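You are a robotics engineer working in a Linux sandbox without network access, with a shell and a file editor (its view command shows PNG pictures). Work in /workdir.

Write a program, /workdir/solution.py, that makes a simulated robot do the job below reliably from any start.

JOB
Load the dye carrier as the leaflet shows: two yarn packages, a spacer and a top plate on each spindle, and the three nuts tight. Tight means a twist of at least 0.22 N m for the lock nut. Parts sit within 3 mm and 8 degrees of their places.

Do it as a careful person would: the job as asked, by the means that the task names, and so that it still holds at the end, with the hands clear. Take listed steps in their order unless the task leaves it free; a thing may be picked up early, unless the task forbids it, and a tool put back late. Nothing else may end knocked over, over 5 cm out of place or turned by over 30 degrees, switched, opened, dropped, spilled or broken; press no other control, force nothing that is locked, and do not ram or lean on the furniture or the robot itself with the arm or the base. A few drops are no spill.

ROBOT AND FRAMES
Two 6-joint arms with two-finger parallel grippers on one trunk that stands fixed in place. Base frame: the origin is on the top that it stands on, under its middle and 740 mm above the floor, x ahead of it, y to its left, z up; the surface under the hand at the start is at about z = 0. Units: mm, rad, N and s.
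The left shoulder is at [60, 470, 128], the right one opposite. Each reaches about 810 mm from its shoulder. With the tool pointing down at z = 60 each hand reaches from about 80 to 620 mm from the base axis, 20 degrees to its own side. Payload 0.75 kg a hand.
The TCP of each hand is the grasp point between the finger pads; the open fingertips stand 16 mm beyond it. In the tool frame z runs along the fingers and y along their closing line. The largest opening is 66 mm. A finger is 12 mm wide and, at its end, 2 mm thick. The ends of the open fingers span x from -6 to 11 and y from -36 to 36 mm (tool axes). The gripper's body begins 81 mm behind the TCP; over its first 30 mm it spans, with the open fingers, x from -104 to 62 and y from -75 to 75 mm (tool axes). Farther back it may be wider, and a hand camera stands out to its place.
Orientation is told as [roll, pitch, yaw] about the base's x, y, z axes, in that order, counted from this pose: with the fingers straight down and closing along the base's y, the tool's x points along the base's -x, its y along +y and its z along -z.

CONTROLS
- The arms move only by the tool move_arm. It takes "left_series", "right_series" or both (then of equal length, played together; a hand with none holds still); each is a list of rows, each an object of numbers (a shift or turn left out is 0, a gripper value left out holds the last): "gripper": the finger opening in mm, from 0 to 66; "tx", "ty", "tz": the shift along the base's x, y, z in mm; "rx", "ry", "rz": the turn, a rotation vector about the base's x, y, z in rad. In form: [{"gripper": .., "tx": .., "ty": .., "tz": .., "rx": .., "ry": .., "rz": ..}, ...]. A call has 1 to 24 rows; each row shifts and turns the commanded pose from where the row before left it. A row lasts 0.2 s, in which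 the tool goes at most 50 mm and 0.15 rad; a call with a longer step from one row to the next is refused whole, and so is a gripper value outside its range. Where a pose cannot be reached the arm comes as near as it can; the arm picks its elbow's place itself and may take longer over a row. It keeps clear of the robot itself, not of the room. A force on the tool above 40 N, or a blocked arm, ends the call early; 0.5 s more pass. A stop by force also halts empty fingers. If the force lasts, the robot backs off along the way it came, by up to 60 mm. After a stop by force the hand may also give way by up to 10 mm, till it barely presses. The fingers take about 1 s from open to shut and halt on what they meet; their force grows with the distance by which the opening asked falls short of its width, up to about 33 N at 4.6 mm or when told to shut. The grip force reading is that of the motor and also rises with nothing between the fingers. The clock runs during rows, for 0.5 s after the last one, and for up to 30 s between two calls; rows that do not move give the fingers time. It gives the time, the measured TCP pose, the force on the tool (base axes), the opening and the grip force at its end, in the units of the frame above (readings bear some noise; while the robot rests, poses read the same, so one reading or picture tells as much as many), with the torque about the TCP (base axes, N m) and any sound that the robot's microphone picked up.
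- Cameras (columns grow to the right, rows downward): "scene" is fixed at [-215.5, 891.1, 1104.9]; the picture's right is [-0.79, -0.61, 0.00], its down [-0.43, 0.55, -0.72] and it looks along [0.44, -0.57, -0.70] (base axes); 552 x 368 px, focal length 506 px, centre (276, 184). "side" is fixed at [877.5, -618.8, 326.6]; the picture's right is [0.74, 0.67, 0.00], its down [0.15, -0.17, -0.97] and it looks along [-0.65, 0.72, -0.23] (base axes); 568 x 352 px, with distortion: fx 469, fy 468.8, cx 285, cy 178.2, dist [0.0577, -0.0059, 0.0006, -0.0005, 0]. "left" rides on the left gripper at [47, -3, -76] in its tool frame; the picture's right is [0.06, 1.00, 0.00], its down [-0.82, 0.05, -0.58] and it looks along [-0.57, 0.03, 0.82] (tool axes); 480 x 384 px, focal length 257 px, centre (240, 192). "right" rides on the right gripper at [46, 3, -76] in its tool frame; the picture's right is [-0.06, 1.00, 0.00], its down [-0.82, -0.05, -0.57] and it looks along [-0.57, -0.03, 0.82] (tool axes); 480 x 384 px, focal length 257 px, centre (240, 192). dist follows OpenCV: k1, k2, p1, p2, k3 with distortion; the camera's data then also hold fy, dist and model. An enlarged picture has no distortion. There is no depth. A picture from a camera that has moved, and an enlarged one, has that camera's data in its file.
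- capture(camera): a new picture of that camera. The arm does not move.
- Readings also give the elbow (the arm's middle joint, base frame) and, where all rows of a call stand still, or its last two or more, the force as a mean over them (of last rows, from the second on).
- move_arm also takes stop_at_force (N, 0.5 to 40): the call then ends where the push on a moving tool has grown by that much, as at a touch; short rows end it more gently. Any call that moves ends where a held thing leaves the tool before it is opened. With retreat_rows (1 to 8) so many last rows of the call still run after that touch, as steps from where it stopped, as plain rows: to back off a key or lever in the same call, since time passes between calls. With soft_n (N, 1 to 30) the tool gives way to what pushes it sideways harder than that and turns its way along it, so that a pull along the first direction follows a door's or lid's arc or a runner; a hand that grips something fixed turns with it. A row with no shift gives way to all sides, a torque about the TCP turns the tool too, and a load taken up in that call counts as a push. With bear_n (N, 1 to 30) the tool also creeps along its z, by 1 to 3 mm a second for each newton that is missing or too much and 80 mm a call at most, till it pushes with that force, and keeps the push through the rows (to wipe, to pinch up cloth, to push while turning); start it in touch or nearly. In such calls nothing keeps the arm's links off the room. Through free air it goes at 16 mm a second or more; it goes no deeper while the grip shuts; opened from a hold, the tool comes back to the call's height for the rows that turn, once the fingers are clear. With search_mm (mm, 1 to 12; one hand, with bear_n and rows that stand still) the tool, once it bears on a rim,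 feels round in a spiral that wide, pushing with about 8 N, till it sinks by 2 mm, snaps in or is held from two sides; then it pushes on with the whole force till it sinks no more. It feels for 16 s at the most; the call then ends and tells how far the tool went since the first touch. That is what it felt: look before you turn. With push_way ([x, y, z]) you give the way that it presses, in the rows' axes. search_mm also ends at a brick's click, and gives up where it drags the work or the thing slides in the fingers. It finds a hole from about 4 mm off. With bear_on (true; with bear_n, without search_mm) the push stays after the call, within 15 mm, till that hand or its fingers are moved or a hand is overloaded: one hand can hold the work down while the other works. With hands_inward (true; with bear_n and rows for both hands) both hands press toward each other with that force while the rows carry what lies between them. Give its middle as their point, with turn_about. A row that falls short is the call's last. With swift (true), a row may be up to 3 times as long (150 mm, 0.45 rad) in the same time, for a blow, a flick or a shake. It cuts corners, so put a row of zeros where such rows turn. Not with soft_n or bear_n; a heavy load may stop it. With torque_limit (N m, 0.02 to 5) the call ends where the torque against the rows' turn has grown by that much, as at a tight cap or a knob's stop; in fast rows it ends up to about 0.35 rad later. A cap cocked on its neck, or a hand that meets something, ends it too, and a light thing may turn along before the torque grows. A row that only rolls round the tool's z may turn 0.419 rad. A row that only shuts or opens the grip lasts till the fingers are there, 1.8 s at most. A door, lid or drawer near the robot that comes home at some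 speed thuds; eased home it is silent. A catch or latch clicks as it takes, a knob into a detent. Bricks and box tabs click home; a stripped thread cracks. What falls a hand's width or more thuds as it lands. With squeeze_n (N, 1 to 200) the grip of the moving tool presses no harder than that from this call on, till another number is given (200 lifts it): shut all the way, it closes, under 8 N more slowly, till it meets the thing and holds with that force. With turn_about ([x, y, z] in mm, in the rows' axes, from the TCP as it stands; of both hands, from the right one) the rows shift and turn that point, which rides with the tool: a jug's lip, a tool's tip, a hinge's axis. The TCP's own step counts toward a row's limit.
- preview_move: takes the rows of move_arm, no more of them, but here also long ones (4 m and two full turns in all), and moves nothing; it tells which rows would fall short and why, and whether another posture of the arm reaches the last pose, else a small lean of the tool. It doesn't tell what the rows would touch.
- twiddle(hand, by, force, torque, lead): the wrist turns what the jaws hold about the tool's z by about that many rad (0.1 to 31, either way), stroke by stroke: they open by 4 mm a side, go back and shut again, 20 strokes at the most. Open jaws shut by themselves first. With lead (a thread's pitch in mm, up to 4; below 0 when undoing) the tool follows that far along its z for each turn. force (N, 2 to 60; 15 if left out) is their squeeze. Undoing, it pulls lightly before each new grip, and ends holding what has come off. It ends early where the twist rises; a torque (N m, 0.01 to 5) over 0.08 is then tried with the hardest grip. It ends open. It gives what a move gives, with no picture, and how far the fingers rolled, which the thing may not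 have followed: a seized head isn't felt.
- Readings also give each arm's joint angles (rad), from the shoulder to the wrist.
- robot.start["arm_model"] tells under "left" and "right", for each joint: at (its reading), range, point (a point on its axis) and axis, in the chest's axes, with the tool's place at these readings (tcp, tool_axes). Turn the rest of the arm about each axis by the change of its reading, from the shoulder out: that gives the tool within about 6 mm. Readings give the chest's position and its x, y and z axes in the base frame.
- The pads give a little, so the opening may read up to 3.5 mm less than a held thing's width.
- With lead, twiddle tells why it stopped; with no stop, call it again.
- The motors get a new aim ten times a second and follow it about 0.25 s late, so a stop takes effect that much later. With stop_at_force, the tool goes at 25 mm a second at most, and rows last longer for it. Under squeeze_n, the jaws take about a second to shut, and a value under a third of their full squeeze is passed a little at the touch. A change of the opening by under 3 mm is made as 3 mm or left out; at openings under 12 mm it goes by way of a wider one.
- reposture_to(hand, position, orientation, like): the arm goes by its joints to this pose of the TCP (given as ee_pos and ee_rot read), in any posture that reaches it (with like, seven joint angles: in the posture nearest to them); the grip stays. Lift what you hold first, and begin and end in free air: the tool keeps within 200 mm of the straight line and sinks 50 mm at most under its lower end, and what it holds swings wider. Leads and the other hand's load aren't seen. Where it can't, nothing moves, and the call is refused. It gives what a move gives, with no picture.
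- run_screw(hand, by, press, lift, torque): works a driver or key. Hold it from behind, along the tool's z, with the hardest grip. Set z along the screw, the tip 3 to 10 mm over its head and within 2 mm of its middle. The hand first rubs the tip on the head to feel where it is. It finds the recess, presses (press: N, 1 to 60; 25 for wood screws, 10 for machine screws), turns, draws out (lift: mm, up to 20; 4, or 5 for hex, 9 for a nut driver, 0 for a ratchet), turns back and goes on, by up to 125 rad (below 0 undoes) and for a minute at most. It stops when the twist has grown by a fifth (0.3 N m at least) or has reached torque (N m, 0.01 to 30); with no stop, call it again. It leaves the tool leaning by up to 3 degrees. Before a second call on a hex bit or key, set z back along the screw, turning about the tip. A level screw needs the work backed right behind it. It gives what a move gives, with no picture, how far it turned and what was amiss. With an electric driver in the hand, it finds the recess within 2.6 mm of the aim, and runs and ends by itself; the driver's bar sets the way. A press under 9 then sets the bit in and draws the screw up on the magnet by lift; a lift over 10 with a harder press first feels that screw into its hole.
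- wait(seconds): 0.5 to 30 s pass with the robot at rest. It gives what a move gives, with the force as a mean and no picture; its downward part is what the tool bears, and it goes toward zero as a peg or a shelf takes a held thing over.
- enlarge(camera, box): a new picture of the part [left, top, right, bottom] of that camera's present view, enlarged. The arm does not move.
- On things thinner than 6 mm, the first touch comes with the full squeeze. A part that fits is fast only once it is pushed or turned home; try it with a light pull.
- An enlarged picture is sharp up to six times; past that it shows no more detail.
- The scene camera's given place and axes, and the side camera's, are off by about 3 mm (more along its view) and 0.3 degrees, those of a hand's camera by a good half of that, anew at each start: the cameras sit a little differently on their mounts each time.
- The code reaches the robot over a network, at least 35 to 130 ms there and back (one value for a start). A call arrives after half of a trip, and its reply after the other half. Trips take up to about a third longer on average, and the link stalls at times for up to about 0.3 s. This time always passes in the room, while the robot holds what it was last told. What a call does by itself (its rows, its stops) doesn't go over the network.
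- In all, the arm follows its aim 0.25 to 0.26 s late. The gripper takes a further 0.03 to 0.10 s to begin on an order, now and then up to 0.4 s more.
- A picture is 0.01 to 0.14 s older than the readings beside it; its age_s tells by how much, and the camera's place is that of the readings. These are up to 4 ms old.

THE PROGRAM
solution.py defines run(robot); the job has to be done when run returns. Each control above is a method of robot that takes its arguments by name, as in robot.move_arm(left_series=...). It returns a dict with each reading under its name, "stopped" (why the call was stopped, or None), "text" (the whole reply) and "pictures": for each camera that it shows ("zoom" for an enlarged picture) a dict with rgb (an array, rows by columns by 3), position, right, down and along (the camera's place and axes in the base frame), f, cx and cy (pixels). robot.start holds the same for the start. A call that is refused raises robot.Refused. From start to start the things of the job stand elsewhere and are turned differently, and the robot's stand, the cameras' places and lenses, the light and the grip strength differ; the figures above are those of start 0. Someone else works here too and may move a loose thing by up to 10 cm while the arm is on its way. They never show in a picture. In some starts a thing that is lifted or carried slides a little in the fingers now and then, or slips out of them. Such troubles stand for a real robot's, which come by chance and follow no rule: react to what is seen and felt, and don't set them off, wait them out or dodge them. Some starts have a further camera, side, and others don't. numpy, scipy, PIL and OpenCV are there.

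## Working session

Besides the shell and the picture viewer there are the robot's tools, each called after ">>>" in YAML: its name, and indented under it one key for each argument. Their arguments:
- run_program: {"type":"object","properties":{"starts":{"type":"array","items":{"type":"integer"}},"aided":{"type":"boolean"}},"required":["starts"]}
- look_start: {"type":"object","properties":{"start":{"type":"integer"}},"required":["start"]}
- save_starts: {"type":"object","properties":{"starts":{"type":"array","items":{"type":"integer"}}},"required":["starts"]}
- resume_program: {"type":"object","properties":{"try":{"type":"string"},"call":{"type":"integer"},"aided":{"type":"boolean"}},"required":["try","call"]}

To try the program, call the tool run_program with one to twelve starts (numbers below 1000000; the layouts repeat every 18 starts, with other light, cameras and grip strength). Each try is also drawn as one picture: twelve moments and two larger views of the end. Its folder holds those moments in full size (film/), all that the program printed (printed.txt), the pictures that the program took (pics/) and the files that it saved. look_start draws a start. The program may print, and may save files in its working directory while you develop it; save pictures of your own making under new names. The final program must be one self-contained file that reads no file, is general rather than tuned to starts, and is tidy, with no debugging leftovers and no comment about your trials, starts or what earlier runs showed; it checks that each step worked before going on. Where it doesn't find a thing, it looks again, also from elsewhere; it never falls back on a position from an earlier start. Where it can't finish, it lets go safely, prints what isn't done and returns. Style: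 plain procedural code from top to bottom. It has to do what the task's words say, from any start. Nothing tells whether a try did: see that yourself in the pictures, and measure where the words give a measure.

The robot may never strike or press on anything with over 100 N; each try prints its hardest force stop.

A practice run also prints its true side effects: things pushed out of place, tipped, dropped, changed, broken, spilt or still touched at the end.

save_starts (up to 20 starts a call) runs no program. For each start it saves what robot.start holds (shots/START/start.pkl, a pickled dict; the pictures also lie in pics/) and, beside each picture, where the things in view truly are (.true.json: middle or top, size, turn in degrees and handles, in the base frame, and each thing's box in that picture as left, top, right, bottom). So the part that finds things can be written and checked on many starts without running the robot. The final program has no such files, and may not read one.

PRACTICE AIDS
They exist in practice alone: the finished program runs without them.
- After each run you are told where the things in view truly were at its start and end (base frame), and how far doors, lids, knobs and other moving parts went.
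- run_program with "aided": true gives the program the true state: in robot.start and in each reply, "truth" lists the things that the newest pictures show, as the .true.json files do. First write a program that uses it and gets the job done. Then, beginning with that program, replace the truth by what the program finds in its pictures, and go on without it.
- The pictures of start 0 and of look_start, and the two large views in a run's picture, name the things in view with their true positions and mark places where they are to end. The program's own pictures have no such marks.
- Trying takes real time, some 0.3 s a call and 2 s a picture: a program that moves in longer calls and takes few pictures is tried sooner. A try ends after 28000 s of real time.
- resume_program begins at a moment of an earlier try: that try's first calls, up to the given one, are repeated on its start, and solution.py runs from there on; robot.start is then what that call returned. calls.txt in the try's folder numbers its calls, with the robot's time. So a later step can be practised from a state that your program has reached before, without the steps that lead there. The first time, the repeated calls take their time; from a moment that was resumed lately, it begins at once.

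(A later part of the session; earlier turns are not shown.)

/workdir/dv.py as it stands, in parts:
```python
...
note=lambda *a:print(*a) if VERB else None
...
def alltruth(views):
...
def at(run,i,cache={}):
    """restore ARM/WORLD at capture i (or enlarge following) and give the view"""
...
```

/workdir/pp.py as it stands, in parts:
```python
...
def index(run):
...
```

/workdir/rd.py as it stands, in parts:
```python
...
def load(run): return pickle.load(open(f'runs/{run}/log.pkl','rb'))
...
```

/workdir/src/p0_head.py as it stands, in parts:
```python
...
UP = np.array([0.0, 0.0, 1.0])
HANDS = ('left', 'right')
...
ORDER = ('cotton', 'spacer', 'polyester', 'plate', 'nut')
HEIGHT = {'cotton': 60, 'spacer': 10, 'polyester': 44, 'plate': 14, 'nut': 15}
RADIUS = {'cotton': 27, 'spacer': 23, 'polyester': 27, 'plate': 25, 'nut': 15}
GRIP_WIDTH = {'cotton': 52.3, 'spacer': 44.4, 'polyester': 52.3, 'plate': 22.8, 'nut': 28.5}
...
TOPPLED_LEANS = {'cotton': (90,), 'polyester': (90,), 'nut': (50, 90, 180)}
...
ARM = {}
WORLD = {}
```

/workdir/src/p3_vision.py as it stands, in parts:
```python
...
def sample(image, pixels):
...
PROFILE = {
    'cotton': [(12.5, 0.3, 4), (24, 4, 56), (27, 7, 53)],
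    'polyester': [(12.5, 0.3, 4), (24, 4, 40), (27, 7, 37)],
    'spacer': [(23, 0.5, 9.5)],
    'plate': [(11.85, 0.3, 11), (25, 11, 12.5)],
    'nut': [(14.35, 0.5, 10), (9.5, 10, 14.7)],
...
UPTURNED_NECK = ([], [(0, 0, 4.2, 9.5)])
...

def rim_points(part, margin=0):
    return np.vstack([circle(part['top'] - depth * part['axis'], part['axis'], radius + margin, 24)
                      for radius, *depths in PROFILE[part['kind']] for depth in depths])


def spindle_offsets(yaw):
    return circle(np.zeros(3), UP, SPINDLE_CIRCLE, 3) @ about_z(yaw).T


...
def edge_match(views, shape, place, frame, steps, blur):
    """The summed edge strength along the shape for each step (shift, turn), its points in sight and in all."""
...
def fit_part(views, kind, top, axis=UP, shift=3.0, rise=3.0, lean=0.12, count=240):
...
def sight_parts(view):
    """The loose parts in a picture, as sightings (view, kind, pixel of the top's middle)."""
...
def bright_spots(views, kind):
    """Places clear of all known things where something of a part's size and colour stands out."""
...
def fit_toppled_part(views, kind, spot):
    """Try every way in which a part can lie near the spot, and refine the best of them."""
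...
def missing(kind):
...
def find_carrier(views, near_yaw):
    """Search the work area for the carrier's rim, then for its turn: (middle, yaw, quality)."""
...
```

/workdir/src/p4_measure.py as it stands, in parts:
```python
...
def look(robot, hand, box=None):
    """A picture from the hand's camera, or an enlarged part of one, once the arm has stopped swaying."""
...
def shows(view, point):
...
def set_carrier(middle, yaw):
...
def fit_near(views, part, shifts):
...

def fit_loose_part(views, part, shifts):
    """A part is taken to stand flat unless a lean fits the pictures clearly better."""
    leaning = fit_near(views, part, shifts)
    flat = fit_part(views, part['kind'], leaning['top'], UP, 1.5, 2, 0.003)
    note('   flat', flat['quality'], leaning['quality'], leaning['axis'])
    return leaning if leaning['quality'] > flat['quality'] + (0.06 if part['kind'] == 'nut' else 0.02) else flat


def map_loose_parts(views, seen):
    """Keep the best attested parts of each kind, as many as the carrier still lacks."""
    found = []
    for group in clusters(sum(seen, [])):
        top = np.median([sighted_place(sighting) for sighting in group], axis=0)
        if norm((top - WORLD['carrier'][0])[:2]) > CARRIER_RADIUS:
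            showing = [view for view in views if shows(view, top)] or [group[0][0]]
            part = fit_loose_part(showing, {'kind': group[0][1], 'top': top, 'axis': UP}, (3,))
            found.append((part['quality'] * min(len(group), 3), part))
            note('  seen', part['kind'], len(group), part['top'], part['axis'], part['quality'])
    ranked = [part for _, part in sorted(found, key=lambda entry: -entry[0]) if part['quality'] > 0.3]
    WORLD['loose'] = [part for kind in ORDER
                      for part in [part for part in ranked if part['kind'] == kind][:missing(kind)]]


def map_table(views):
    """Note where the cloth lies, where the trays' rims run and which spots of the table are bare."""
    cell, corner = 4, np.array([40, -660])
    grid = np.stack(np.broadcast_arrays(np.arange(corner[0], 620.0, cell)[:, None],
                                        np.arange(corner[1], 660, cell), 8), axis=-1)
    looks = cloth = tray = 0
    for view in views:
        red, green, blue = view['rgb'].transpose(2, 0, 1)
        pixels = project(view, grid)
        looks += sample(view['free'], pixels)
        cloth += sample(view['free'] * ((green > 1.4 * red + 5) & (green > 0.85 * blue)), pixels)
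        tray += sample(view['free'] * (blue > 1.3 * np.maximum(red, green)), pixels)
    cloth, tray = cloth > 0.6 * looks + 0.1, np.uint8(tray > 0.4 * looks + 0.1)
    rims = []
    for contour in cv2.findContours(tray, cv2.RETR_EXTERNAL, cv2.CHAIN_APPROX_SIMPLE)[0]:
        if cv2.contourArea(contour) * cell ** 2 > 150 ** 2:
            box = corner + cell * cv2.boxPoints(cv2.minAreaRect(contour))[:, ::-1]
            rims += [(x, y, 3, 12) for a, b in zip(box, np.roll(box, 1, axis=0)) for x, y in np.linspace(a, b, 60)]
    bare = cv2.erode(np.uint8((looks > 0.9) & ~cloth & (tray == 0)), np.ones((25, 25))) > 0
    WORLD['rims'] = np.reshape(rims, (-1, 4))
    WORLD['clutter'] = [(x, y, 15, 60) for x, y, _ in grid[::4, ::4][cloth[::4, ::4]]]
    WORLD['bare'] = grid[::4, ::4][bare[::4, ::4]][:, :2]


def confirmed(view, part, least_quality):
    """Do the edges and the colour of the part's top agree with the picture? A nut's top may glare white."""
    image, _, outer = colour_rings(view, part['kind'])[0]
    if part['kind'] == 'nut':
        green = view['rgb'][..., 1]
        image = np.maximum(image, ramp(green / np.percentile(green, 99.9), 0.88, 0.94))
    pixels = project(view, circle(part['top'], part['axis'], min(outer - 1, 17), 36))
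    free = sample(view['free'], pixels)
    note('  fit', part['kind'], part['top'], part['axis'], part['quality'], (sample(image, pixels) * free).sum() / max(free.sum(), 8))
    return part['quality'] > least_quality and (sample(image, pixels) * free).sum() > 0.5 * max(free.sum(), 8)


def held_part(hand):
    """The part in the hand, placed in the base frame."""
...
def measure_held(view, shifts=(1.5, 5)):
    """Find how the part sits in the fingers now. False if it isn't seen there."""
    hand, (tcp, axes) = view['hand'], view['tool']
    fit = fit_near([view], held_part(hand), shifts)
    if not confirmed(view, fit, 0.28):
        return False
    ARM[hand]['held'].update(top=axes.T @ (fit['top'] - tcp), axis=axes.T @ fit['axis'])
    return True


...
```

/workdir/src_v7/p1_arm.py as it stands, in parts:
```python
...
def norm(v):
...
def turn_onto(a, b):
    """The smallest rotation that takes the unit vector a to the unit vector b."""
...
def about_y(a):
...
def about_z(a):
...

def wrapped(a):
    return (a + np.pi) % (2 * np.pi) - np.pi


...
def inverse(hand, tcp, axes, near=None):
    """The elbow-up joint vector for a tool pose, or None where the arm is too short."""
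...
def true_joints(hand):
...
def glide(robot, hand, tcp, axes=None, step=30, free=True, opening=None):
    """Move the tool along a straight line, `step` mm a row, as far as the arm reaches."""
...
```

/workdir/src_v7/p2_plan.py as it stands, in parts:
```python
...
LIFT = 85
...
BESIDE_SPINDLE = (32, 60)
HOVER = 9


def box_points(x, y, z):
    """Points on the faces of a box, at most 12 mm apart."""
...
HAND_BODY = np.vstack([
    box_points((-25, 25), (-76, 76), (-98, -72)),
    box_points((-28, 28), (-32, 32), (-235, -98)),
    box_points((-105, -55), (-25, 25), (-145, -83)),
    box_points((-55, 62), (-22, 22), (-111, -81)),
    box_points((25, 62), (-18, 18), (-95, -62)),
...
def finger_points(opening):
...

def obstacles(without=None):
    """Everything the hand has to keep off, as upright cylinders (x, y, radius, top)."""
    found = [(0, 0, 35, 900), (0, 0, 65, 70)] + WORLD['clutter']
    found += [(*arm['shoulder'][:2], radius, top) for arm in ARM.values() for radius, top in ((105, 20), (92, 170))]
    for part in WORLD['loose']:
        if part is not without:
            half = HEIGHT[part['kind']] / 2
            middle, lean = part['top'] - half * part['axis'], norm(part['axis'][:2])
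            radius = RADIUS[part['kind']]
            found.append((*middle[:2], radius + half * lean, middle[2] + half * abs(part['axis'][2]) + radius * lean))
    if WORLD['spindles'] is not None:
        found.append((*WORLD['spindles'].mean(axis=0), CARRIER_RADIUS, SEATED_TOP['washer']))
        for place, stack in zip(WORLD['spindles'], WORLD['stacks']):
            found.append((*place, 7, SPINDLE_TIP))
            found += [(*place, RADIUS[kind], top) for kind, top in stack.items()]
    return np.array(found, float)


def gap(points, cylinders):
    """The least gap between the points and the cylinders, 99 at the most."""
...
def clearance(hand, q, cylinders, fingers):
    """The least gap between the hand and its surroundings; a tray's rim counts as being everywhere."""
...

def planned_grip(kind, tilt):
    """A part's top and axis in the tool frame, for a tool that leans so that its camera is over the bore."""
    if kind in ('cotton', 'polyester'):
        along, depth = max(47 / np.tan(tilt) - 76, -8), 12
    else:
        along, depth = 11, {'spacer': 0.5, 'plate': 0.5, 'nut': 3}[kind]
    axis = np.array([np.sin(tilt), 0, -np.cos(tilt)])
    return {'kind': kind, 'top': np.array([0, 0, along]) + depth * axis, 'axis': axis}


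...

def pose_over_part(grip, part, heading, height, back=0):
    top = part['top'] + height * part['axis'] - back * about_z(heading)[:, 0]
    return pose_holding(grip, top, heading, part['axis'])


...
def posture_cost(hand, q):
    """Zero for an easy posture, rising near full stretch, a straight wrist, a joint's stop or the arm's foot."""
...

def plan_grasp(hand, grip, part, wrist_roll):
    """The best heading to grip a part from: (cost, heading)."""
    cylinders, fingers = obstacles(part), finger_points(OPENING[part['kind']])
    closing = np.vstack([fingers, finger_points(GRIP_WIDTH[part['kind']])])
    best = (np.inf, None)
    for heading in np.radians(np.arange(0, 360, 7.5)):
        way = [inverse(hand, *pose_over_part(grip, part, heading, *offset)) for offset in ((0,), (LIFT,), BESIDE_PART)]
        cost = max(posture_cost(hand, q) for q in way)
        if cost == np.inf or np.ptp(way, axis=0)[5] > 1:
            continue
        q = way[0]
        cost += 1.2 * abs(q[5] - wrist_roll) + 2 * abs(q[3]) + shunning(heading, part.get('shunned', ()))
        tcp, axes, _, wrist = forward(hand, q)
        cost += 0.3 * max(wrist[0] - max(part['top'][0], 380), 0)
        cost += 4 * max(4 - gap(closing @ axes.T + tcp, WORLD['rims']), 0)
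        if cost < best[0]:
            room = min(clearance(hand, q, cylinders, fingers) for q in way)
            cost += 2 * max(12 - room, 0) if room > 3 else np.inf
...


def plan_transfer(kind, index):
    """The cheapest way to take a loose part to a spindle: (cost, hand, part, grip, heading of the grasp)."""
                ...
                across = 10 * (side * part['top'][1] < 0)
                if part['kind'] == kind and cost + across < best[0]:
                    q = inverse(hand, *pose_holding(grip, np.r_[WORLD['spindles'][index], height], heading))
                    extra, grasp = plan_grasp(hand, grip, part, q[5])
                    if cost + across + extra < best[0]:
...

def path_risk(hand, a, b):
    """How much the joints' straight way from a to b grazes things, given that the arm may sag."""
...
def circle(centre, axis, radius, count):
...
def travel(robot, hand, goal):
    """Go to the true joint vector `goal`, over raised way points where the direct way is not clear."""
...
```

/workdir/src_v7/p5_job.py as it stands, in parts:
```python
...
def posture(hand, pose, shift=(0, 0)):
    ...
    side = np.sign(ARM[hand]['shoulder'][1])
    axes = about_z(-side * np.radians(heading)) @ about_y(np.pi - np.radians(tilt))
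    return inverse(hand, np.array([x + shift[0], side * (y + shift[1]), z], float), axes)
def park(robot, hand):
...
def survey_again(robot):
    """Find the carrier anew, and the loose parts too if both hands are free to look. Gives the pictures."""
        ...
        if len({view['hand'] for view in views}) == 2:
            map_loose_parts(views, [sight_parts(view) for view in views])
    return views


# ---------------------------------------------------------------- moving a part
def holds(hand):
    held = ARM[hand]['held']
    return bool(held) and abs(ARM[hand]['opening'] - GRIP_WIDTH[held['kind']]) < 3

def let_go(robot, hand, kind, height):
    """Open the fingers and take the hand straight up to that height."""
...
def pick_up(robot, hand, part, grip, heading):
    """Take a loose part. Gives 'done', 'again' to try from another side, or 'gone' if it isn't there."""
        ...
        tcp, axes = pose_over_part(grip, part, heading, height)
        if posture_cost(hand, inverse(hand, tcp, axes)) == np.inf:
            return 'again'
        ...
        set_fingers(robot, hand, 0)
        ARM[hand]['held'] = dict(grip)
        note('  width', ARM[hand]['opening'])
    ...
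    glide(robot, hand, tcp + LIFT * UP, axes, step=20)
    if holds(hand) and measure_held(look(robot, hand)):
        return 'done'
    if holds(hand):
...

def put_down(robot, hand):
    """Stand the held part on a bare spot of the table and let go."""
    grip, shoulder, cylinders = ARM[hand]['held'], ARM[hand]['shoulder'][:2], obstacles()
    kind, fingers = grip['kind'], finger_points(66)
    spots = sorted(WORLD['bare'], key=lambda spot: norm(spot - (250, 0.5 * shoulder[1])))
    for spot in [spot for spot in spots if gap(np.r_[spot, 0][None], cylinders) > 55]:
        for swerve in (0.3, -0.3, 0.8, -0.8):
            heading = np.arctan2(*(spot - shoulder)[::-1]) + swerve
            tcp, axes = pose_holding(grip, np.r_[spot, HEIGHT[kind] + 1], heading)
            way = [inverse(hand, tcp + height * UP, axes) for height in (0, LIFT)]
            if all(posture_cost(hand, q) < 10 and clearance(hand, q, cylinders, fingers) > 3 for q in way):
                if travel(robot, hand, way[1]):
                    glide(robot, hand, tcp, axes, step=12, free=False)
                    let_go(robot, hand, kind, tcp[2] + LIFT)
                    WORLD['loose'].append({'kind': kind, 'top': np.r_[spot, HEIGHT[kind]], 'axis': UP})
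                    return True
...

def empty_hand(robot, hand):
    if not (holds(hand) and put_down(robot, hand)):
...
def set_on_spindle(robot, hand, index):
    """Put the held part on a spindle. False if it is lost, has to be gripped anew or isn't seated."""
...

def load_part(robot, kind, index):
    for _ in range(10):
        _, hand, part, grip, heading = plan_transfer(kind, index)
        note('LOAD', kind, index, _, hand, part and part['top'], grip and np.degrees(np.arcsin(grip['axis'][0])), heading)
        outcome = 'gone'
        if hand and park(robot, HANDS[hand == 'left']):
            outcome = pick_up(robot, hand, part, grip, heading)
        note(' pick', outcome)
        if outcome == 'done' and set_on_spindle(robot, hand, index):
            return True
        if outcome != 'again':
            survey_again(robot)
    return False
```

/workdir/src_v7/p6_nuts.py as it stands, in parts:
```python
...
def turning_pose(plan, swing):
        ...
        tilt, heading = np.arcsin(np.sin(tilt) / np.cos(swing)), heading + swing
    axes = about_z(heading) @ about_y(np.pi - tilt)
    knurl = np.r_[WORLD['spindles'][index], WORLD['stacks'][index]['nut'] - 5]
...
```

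```bash
cd /workdir; export PYTHONPATH=$PYTHONPATH:/workdir OMP_NUM_THREADS=1 OPENBLAS_NUM_THREADS=1
cat > ed.py <<'E'
def sub(f,a,b):
    f='/workdir/src/'+f
    s=open(f).read();assert s.count(a)==1,(f,s.count(a),a);open(f,'w').write(s.replace(a,b))
def between(f,a,b,new):
    f='/workdir/src/'+f
    s=open(f).read();i=s.index(a);j=s.index(b,i);open(f,'w').write(s[:i]+new+s[j:])
E
python3 - <<'E'
from ed import *
sub('p0_head.py',"HEIGHT = {","PACKAGES = ('cotton', 'polyester')\nHEIGHT = {")
sub('p1_arm.py','''def wrapped(a):''','''def tool_axes(heading, tilt):
    """Fingers that close along a level line and lean toward the heading by the tilt."""
    return about_z(heading) @ about_y(np.pi - tilt)


def wrapped(a):''')
sub('p4_measure.py',"about_z(-side * np.radians(heading)) @ about_y(np.pi - np.radians(tilt))","tool_axes(-side * np.radians(heading), np.radians(tilt))")
sub('p6_nuts.py',"about_z(heading) @ about_y(np.pi - tilt)","tool_axes(heading, tilt)")
sub('p2_plan.py',"if kind in ('cotton', 'polyester'):","if kind in PACKAGES:")
sub('p2_plan.py',"HOVER = 9\n","HOVER = 9\nTILTS = np.radians(np.arange(-45, 56, 5))\nLYING_COST = 100\n")
# move rim_points
between('p3_vision.py','def rim_points','def spindle_offsets','')
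sub('p2_plan.py','''def planned_grip(kind, tilt):''','''def toppled(part):
    return part['axis'][2] < 0.9


def grip_on(part, tcp, axes):
    """A part's top and axis in the frame of a tool at this pose."""
    return {'kind': part['kind'], 'top': axes.T @ (part['top'] - tcp), 'axis': axes.T @ part['axis']}


def grip_width(grip):
    return HEIGHT[grip['kind']] - 1.5 if abs(grip['axis'][1]) > 0.8 else GRIP_WIDTH[grip['kind']]


def planned_grip(kind, tilt):''')
sub('p3_vision.py','''def spindle_offsets(yaw):''','''def rim_points(part, margin=0):
    return np.vstack([circle(part['top'] - depth * part['axis'], part['axis'], radius + margin, 24)
                      for radius, *depths in PROFILE[part['kind']] for depth in depths])


def spindle_offsets(yaw):''')
sub('p2_plan.py','''def pose_over_part(grip, part, heading, height, back=0):
''','''def level_pose(part, heading, tilt):
    """The tool pose that closes along a level line on the middle of a part, however that lies."""
    kind, axis = part['kind'], part['axis']
    if norm(axis[:2]) > 0.2:
        heading += wrapped(4 * (np.arctan2(axis[1], axis[0]) - heading)) / 4
    along, depth = (7, HEIGHT[kind] / 2) if kind in PACKAGES else (11, 5 if kind == 'nut' else 2)
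    axes = tool_axes(heading, tilt)
    tcp = part['top'] - depth * axis - along * axes[:, 2]
    fingertips = tcp[2] + (finger_points(0) @ axes[2]).min()
    return tcp + max(rim_points(part)[:, 2].min() + 2 - fingertips, 0) * UP, axes


def pose_over_part(grip, part, heading, height, back=0):
    """The tool pose for a grasp, drawn back from the part. A grip with a tilt is meant to stand it up."""
    if 'tilt' in grip:
        tcp, axes = level_pose(part, heading, grip['tilt'])
        return tcp - height * axes[:, 2], axes
''')
sub('p2_plan.py','''def plan_grasp(hand, grip, part, wrist_roll):''','''def plan_grasp(hand, grip, part, wrist_roll, headings):''')
sub('p2_plan.py',"finger_points(GRIP_WIDTH[part['kind']])","finger_points(grip_width(grip))")
sub('p2_plan.py',"    for heading in np.radians(np.arange(0, 360, 7.5)):\n","    for heading in headings:\n")
sub('p2_plan.py',"plan_grasp(hand, grip, part, q[5])","plan_grasp(hand, grip, part, q[5], np.radians(np.arange(0, 360, 7.5)))")
sub('p2_plan.py',"if part['kind'] == kind and cost + across < best[0]:","if part['kind'] == kind and not toppled(part) and cost + across < best[0]:")
sub('p2_plan.py','''def path_risk(hand, a, b):''','''def resting_tilts(grip):
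    """The ways to set a gripped part down, the best first: (cost, tilt of the tool, height of the TCP).

    It had best stand upright; failing that, it may lie on its side.
    """
    low_points, ways = np.vstack([rim_points(grip), finger_points(0)]), []
    for tilt in TILTS:
        upward = tool_axes(0, tilt)[2]
        height = 1 - (low_points @ upward).min()
        lean = np.degrees(np.arccos(np.clip(grip['axis'] @ upward, -1, 1)))
        lean, allowed = (min(lean, 180 - lean), 7) if grip['kind'] in PACKAGES else (lean, 22)
        if height + (HAND_BODY @ upward).min() > 18 and (lean < allowed or abs(lean - 90) < 13):
            ways.append((lean if lean < allowed else LYING_COST + abs(lean - 90) + 5 * abs(tilt), tilt, height))
    return sorted(ways)


def plan_righting(parts, cost_limit=np.inf):
    """The cheapest grasp for setting one of the parts down better: (cost, hand, part, grip, heading)."""
    best = (cost_limit, None, None, None, None)
    for part in parts:
        axis = part['axis']
        count = 24 if norm(axis[:2]) <= 0.2 else 4 if part['kind'] in PACKAGES and abs(axis[2]) < 0.2 else 2
        for heading in np.arctan2(axis[1], axis[0]) + np.arange(count) * 2 * np.pi / count:
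            for tilt in TILTS:
                grip = dict(grip_on(part, *level_pose(part, heading, tilt)), tilt=tilt)
                cost = 5 * abs(tilt) + min(resting_tilts(grip), default=[np.inf])[0]
                for hand in HANDS if cost < best[0] else []:
                    extra = plan_grasp(hand, grip, part, 0, [heading])[0]
                    if cost + extra < best[0]:
                        best = (cost + extra, hand, part, grip, heading)
    return best


def plan_rest(hand):
    """The tool pose for setting the held part on a bare spot, from where it can be taken again, or None."""
    grip, cylinders, fingers = ARM[hand]['held'], obstacles(), finger_points(66)
    spots = sorted(WORLD['bare'], key=lambda spot: norm(spot - (250, 0.5 * ARM[hand]['shoulder'][1])))
    for cost, tilt, height in resting_tilts(grip):
        for spot in [spot for spot in spots if gap(np.r_[spot, 0][None], cylinders) > 55][:60:3]:
            choices = []
            for heading in np.radians(np.arange(0, 360, 15)):
                tcp, axes = np.r_[spot, height], tool_axes(heading, tilt)
                way = [inverse(hand, tcp + rise * UP, axes) for rise in (0, LIFT)]
                if all(posture_cost(hand, q) < 10 and clearance(hand, q, cylinders, fingers) > 3 for q in way):
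                    choices.append((np.abs(way[1] - true_joints(hand)).sum(), tcp, axes))
            for _, tcp, axes in sorted(choices, key=lambda choice: choice[0]):
                part = {'kind': grip['kind'], 'top': tcp + axes @ grip['top'], 'axis': axes @ grip['axis']}
                if cost < LYING_COST or plan_righting([part], 40)[1]:
                    return tcp, axes
    return None


def path_risk(hand, a, b):''')
sub('p5_job.py',"GRIP_WIDTH[held['kind']]","grip_width(held)")
between('p5_job.py','def put_down','def empty_hand','''def put_down(robot, hand):
    """Set the held part on a bare spot of the table and let go."""
    pose = plan_rest(hand)
    note(' rest', pose)
    if pose is None or not travel(robot, hand, inverse(hand, pose[0] + LIFT * UP, pose[1])):
        return False
    if holds(hand):
        glide(robot, hand, *pose, step=12, free=False)
        WORLD['loose'].append(held_part(hand))
        note(' rests', held_part(hand), ARM[hand]['force'])
    let_go(robot, hand, ARM[hand]['held']['kind'], pose[0][2] + LIFT)
    return True


''')
sub('p5_job.py',"        if posture_cost(hand, inverse(hand, tcp, axes)) == np.inf:","        if posture_cost(hand, inverse(hand, tcp, axes)) == np.inf or toppled(part) and 'tilt' not in grip:")
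sub('p5_job.py',"ARM[hand]['held'] = dict(grip)","ARM[hand]['held'] = grip_on(part, tcp, axes)")
sub('p5_job.py',"    if holds(hand) and measure_held(look(robot, hand)):\n        return 'done'","    if holds(hand) and (measure_held(look(robot, hand)) or 'tilt' in grip):\n        return 'done'")
between('p5_job.py','def load_part','    return False\n','''def load_part(robot, kind, index):
    """Take a part of this kind to a spindle. If none can be taken as it lies, one is first set down better."""
    for _ in range(14):
        _, hand, part, grip, heading = plan_transfer(kind, index)
        if not hand:
            _, hand, part, grip, heading = plan_righting([part for part in WORLD['loose'] if part['kind'] == kind])
        note('LOAD', kind, index, _, hand, part and part['top'], grip and np.degrees(grip.get('tilt', np.arcsin(grip['axis'][0]))), heading, grip and 'tilt' in grip)
        outcome = 'gone'
        if hand and park(robot, HANDS[hand == 'left']):
            outcome = pick_up(robot, hand, part, grip, heading)
        note(' pick', outcome)
        if outcome == 'done' and 'tilt' in grip:
            empty_hand(robot, hand)
        elif outcome == 'done' and set_on_spindle(robot, hand, index):
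            return True
        if outcome != 'again':
            survey_again(robot)
''')
between('p4_measure.py','def fit_loose_part','def map_loose_parts','''def fit_loose_part(views, part, shifts):
    """A part is taken to stand flat unless a lean fits clearly better. A nut that shows its neck is upside down."""
    leaning = fit_near(views, part, shifts)
    if toppled(part) and toppled(leaning):
        return leaning
    flat = fit_part(views, part['kind'], leaning['top'], UP, 1.5, 2, 0.003)
    note('   flat', flat['quality'], leaning['quality'], leaning['axis'])
    fit = leaning if leaning['quality'] > flat['quality'] + (0.06 if part['kind'] == 'nut' else 0.02) else flat
    if part['kind'] == 'nut':
        neck, in_sight, _ = edge_match(views, UPTURNED_NECK, fit['top'], turn_onto(UP, fit['axis']), np.zeros((1, 6)), 1.0)
        note('   neck', neck[0] / max(in_sight, 10))
        if neck[0] > 0.2 * max(in_sight, 10):
            fit.update(top=fit['top'] - 10.5 * fit['axis'], axis=-fit['axis'])
    return fit


''')
sub('p4_measure.py','''def map_table(views):''','''def map_toppled_parts(views, kind):
    """Where too few parts of a kind are clearly seen to stand, look for some that have fallen over."""
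    unsure = [part for part in WORLD['loose'] if part['kind'] == kind and part['quality'] < 0.48]
    WORLD['loose'] = [part for part in WORLD['loose'] if part['kind'] != kind or part['quality'] >= 0.48]
    lacking = missing(kind) - sum(part['kind'] == kind for part in WORLD['loose'])
    found = [(part['quality'] + 0.04, part) for part in unsure]
    for spot in bright_spots(views, kind) if lacking else []:
        showing = [view for view in views if shows(view, spot)]
        if len(showing) > 1:
            part = fit_toppled_part(showing, kind, spot)
            found.append((part['quality'] * min(len(showing) * part['in_sight'] / 2.5, 1), part))
            note('  toppled?', kind, found[-1][0], part['top'], part['axis'])
    taken = []
    for worth, part in sorted(found, key=lambda entry: -entry[0]):
        if worth > 0.32 and all(norm(middle_of(part) - middle_of(other)) > RADIUS[kind] for other in taken):
            taken.append(part)
    WORLD['loose'] += taken[:lacking]


def map_table(views):''')
sub('p2_plan.py','''def obstacles(without=None):''','''def middle_of(part):
    return part['top'] - HEIGHT[part['kind']] / 2 * part['axis']


def obstacles(without=None):''')
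sub('p2_plan.py','''            half = HEIGHT[part['kind']] / 2
            middle, lean = part['top'] - half * part['axis'], norm(part['axis'][:2])
            radius = RADIUS[part['kind']]
''','''            middle, lean = middle_of(part), norm(part['axis'][:2])
            half, radius = HEIGHT[part['kind']] / 2, RADIUS[part['kind']]
''')
sub('p2_plan.py',"found.append((*middle[:2], radius + half * lean, middle[2] + half * abs(part['axis'][2]) + radius * lean))","""top = middle[2] + half * abs(part['axis'][2]) + radius * lean
            found.append((*middle[:2], min(radius + half * lean, np.hypot(radius, half)), top))""")
sub('p4_measure.py','''            map_loose_parts(views, [sight_parts(view) for view in views])
''','''            map_loose_parts(views, [sight_parts(view) for view in views])
            for kind in TOPPLED_LEANS:
                map_toppled_parts(views, kind)
''')
sub('p4_measure.py','''    return part['quality'] > least_quality and (sample(image, pixels) * free).sum() > 0.5 * max(free.sum(), 8)''','''    coloured = (sample(image, pixels) * free).sum() > 0.5 * max(free.sum(), 8)
    return part['quality'] > least_quality and (coloured or toppled(part))''')
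sub('p4_measure.py','''    ARM[hand]['held'].update(top=axes.T @ (fit['top'] - tcp), axis=axes.T @ fit['axis'])''','''    ARM[hand]['held'] = grip_on(fit, tcp, axes)''')
E
grep -n "ARM\[hand\]\['held'\]" src/p*.py | cut -c1-170
cat > t_ly5.py <<'E'
from dv import *
import dv
for run in sys.argv[1:]:
    L=load(run);S=pickle.load(open(f'runs/{run}/states.pkl','rb'))
    idx=[i for i in S if L[i][1]['camera'] in HANDS][-12:]
    V=[at(run,i) for i in idx];T=alltruth(V);print(run)
    WORLD['clutter']=[c for c in WORLD['clutter'] if c[2]==15]
    set_carrier(*find_carrier(V,WORLD['carrier'][1])[:2])
    map_loose_parts(V,[sight_parts(v) for v in V])
    for kind in TOPPLED_LEANS: map_toppled_parts(V,kind)
    def near(p):
        c=p['top']-HEIGHT[p['kind']]/2*p['axis'];t=min(T,key=lambda t:norm(c-t['centre']))
        return p['kind'],c,'lean',round(np.degrees(np.arccos(p['axis'][2]))),'head',round(np.degrees(np.arctan2(*p['axis'][1::-1]))),round(p['quality'],2),round(p['in_sight'],2),'|',t['name'],t['tilt'],t['yaw'],round(norm(c-t['centre']),1)
    pickle.dump((ARM,WORLD),open(f'v/{run}.pkl','wb'))
    for p in list(WORLD['loose']):
        print('  loose',*near(p))
        if toppled(p):
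            t0=time.time();c,h,_,g,hd=plan_righting([p]);print('     plan',c,h,g,hd,time.time()-t0)
            if h:
                keep=list(WORLD['loose']);WORLD['loose']=[o for o in keep if o is not p];ARM[h]['held']=g
                ARM[h]['joints']=inverse(h,*pose_over_part(g,p,hd,LIFT))-ARM[h]['offsets']
                t0=time.time();r=plan_rest(h);print('     rest',r and (r[0],r[1][:,2],r[1]@g['axis'],inverse(h,*r)),time.time()-t0)
                WORLD['loose']=keep;ARM[h]['held']=None
E
(python3 t_ly5.py 029_start6007 > o1.txt 2>&1 & python3 t_ly5.py 029_start118 029_start10006 > o2.txt 2>&1; wait); cat o1.txt o2.txt
```

```text
src/p4_measure.py:90:    held = ARM[hand]['held']
src/p4_measure.py:105:    ARM[hand]['held'].update(top=axes.T @ (fit['top'] - tcp), axis=axes.T @ fit['axis'])
src/p5_job.py:29:        if not ARM[hand]['held'] and park(robot, other):
src/p5_job.py:69:    held = ARM[hand]['held']
src/p5_job.py:76:    ARM[hand]['held'] = None
src/p5_job.py:109:        ARM[hand]['held'] = dict(grip)
src/p5_job.py:126:    grip, shoulder, cylinders = ARM[hand]['held'], ARM[hand]['shoulder'][:2], obstacles()
src/p5_job.py:146:        ARM[hand]['held'] = None
src/p5_job.py:157:        sides = creep(robot, hand, *pose_over_spindle(ARM[hand]['held'], index, heading, HOVER), sides)
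src/p5_job.py:179:    aim = np.r_[WORLD['spindles'][index], SPINDLE_TIP - (10 if ARM[hand]['held']['kind'] == 'nut' else 12)]
src/p5_job.py:217:    kind, shunned = ARM[hand]['held']['kind'], []
src/p5_job.py:220:        cost, heading, height = plan_release(hand, ARM[hand]['held'], index, shunned)
src/p5_job.py:224:        beside = pose_over_spindle(ARM[hand]['held'], index, heading, *BESIDE_SPINDLE)
029_start6007
Traceback (most recent call last):
  File "/workdir/t_ly5.py", line 10, in <module>
    for kind in TOPPLED_LEANS: map_toppled_parts(V,kind)
                               ^^^^^^^^^^^^^^^^^
NameError: name 'map_toppled_parts' is not defined. Did you mean: 'fit_toppled_part'?
029_start118
Traceback (most recent call last):
  File "/workdir/t_ly5.py", line 10, in <module>
    for kind in TOPPLED_LEANS: map_toppled_parts(V,kind)
                               ^^^^^^^^^^^^^^^^^
NameError: name 'map_toppled_parts' is not defined. Did you mean: 'fit_toppled_part'?
Traceback (most recent call last):
  File "<stdin>", line 9, in <module>
  File "/workdir/ed.py", line 3, in sub
    s=open(f).read();assert s.count(a)==1,(f,s.count(a),a);open(f,'w').write(s.replace(a,b))
                            ^^^^^^^^^^^^^
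AssertionError: ('/workdir/src/p4_measure.py', 0, 'about_z(-side * np.radians(heading)) @ about_y(np.pi - np.radians(tilt))')
```

```bash
cd /workdir; d=$(ls -dt /tmp/bash_jobs.$UID/* | sed -n 2p); ls -la $d; grep -n "^def " src/p4* src/p5* | cut -c1-90
```

```text
total 32
drwx------ 2 agent agent 4096 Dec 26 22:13 .
drwx------ 4 agent agent 4096 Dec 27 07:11 ..
-rw-r--r-- 1 agent agent    5 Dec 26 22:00 pid
-rw-r--r-- 1 agent agent    2 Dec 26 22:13 rc
-rw-r--r-- 1 agent agent    0 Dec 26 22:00 stderr
-rw-r--r-- 1 agent agent 9982 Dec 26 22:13 stdout
-rw-r--r-- 1 agent agent  312 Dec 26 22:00 waiter
src/p4_measure.py:5:def look(robot, hand, box=None):
src/p4_measure.py:13:def shows(view, point):
src/p4_measure.py:17:def set_carrier(middle, yaw):
src/p4_measure.py:23:def fit_near(views, part, shifts):
src/p4_measure.py:28:def fit_loose_part(views, part, shifts):
src/p4_measure.py:36:def map_loose_parts(views, seen):
src/p4_measure.py:51:def map_table(views):
src/p4_measure.py:75:def confirmed(view, part, least_quality):
src/p4_measure.py:87:def held_part(hand):
src/p4_measure.py:94:def held_bottom(hand):
src/p4_measure.py:99:def measure_held(view, shifts=(1.5, 5)):
src/p4_measure.py:109:def only(view, free):
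src/p4_measure.py:113:def past_held_part(view):
src/p4_measure.py:119:def track_carrier(view):
src/p4_measure.py:138:def tip_through_bore(view, index):
src/p4_measure.py:155:def seen_on_spindle(views, kind, index):
src/p5_job.py:11:def posture(hand, pose, shift=(0, 0)):
src/p5_job.py:18:def park(robot, hand):
src/p5_job.py:23:def survey(robot):
src/p5_job.py:38:def first_survey(robot):
src/p5_job.py:53:def survey_again(robot):
src/p5_job.py:68:def holds(hand):
src/p5_job.py:73:def let_go(robot, hand, kind, height):
src/p5_job.py:81:def pick_up(robot, hand, part, grip, heading):
src/p5_job.py:124:def put_down(robot, hand):
src/p5_job.py:143:def empty_hand(robot, hand):
src/p5_job.py:149:def line_up(robot, hand, index, heading):
src/p5_job.py:176:def thread_on(robot, hand, index):
src/p5_job.py:189:def lower_and_release(robot, hand, height):
src/p5_job.py:199:def check_seated(robot, hand, kind, index):
src/p5_job.py:215:def set_on_spindle(robot, hand, index):
src/p5_job.py:238:def load_part(robot, kind, index):
```

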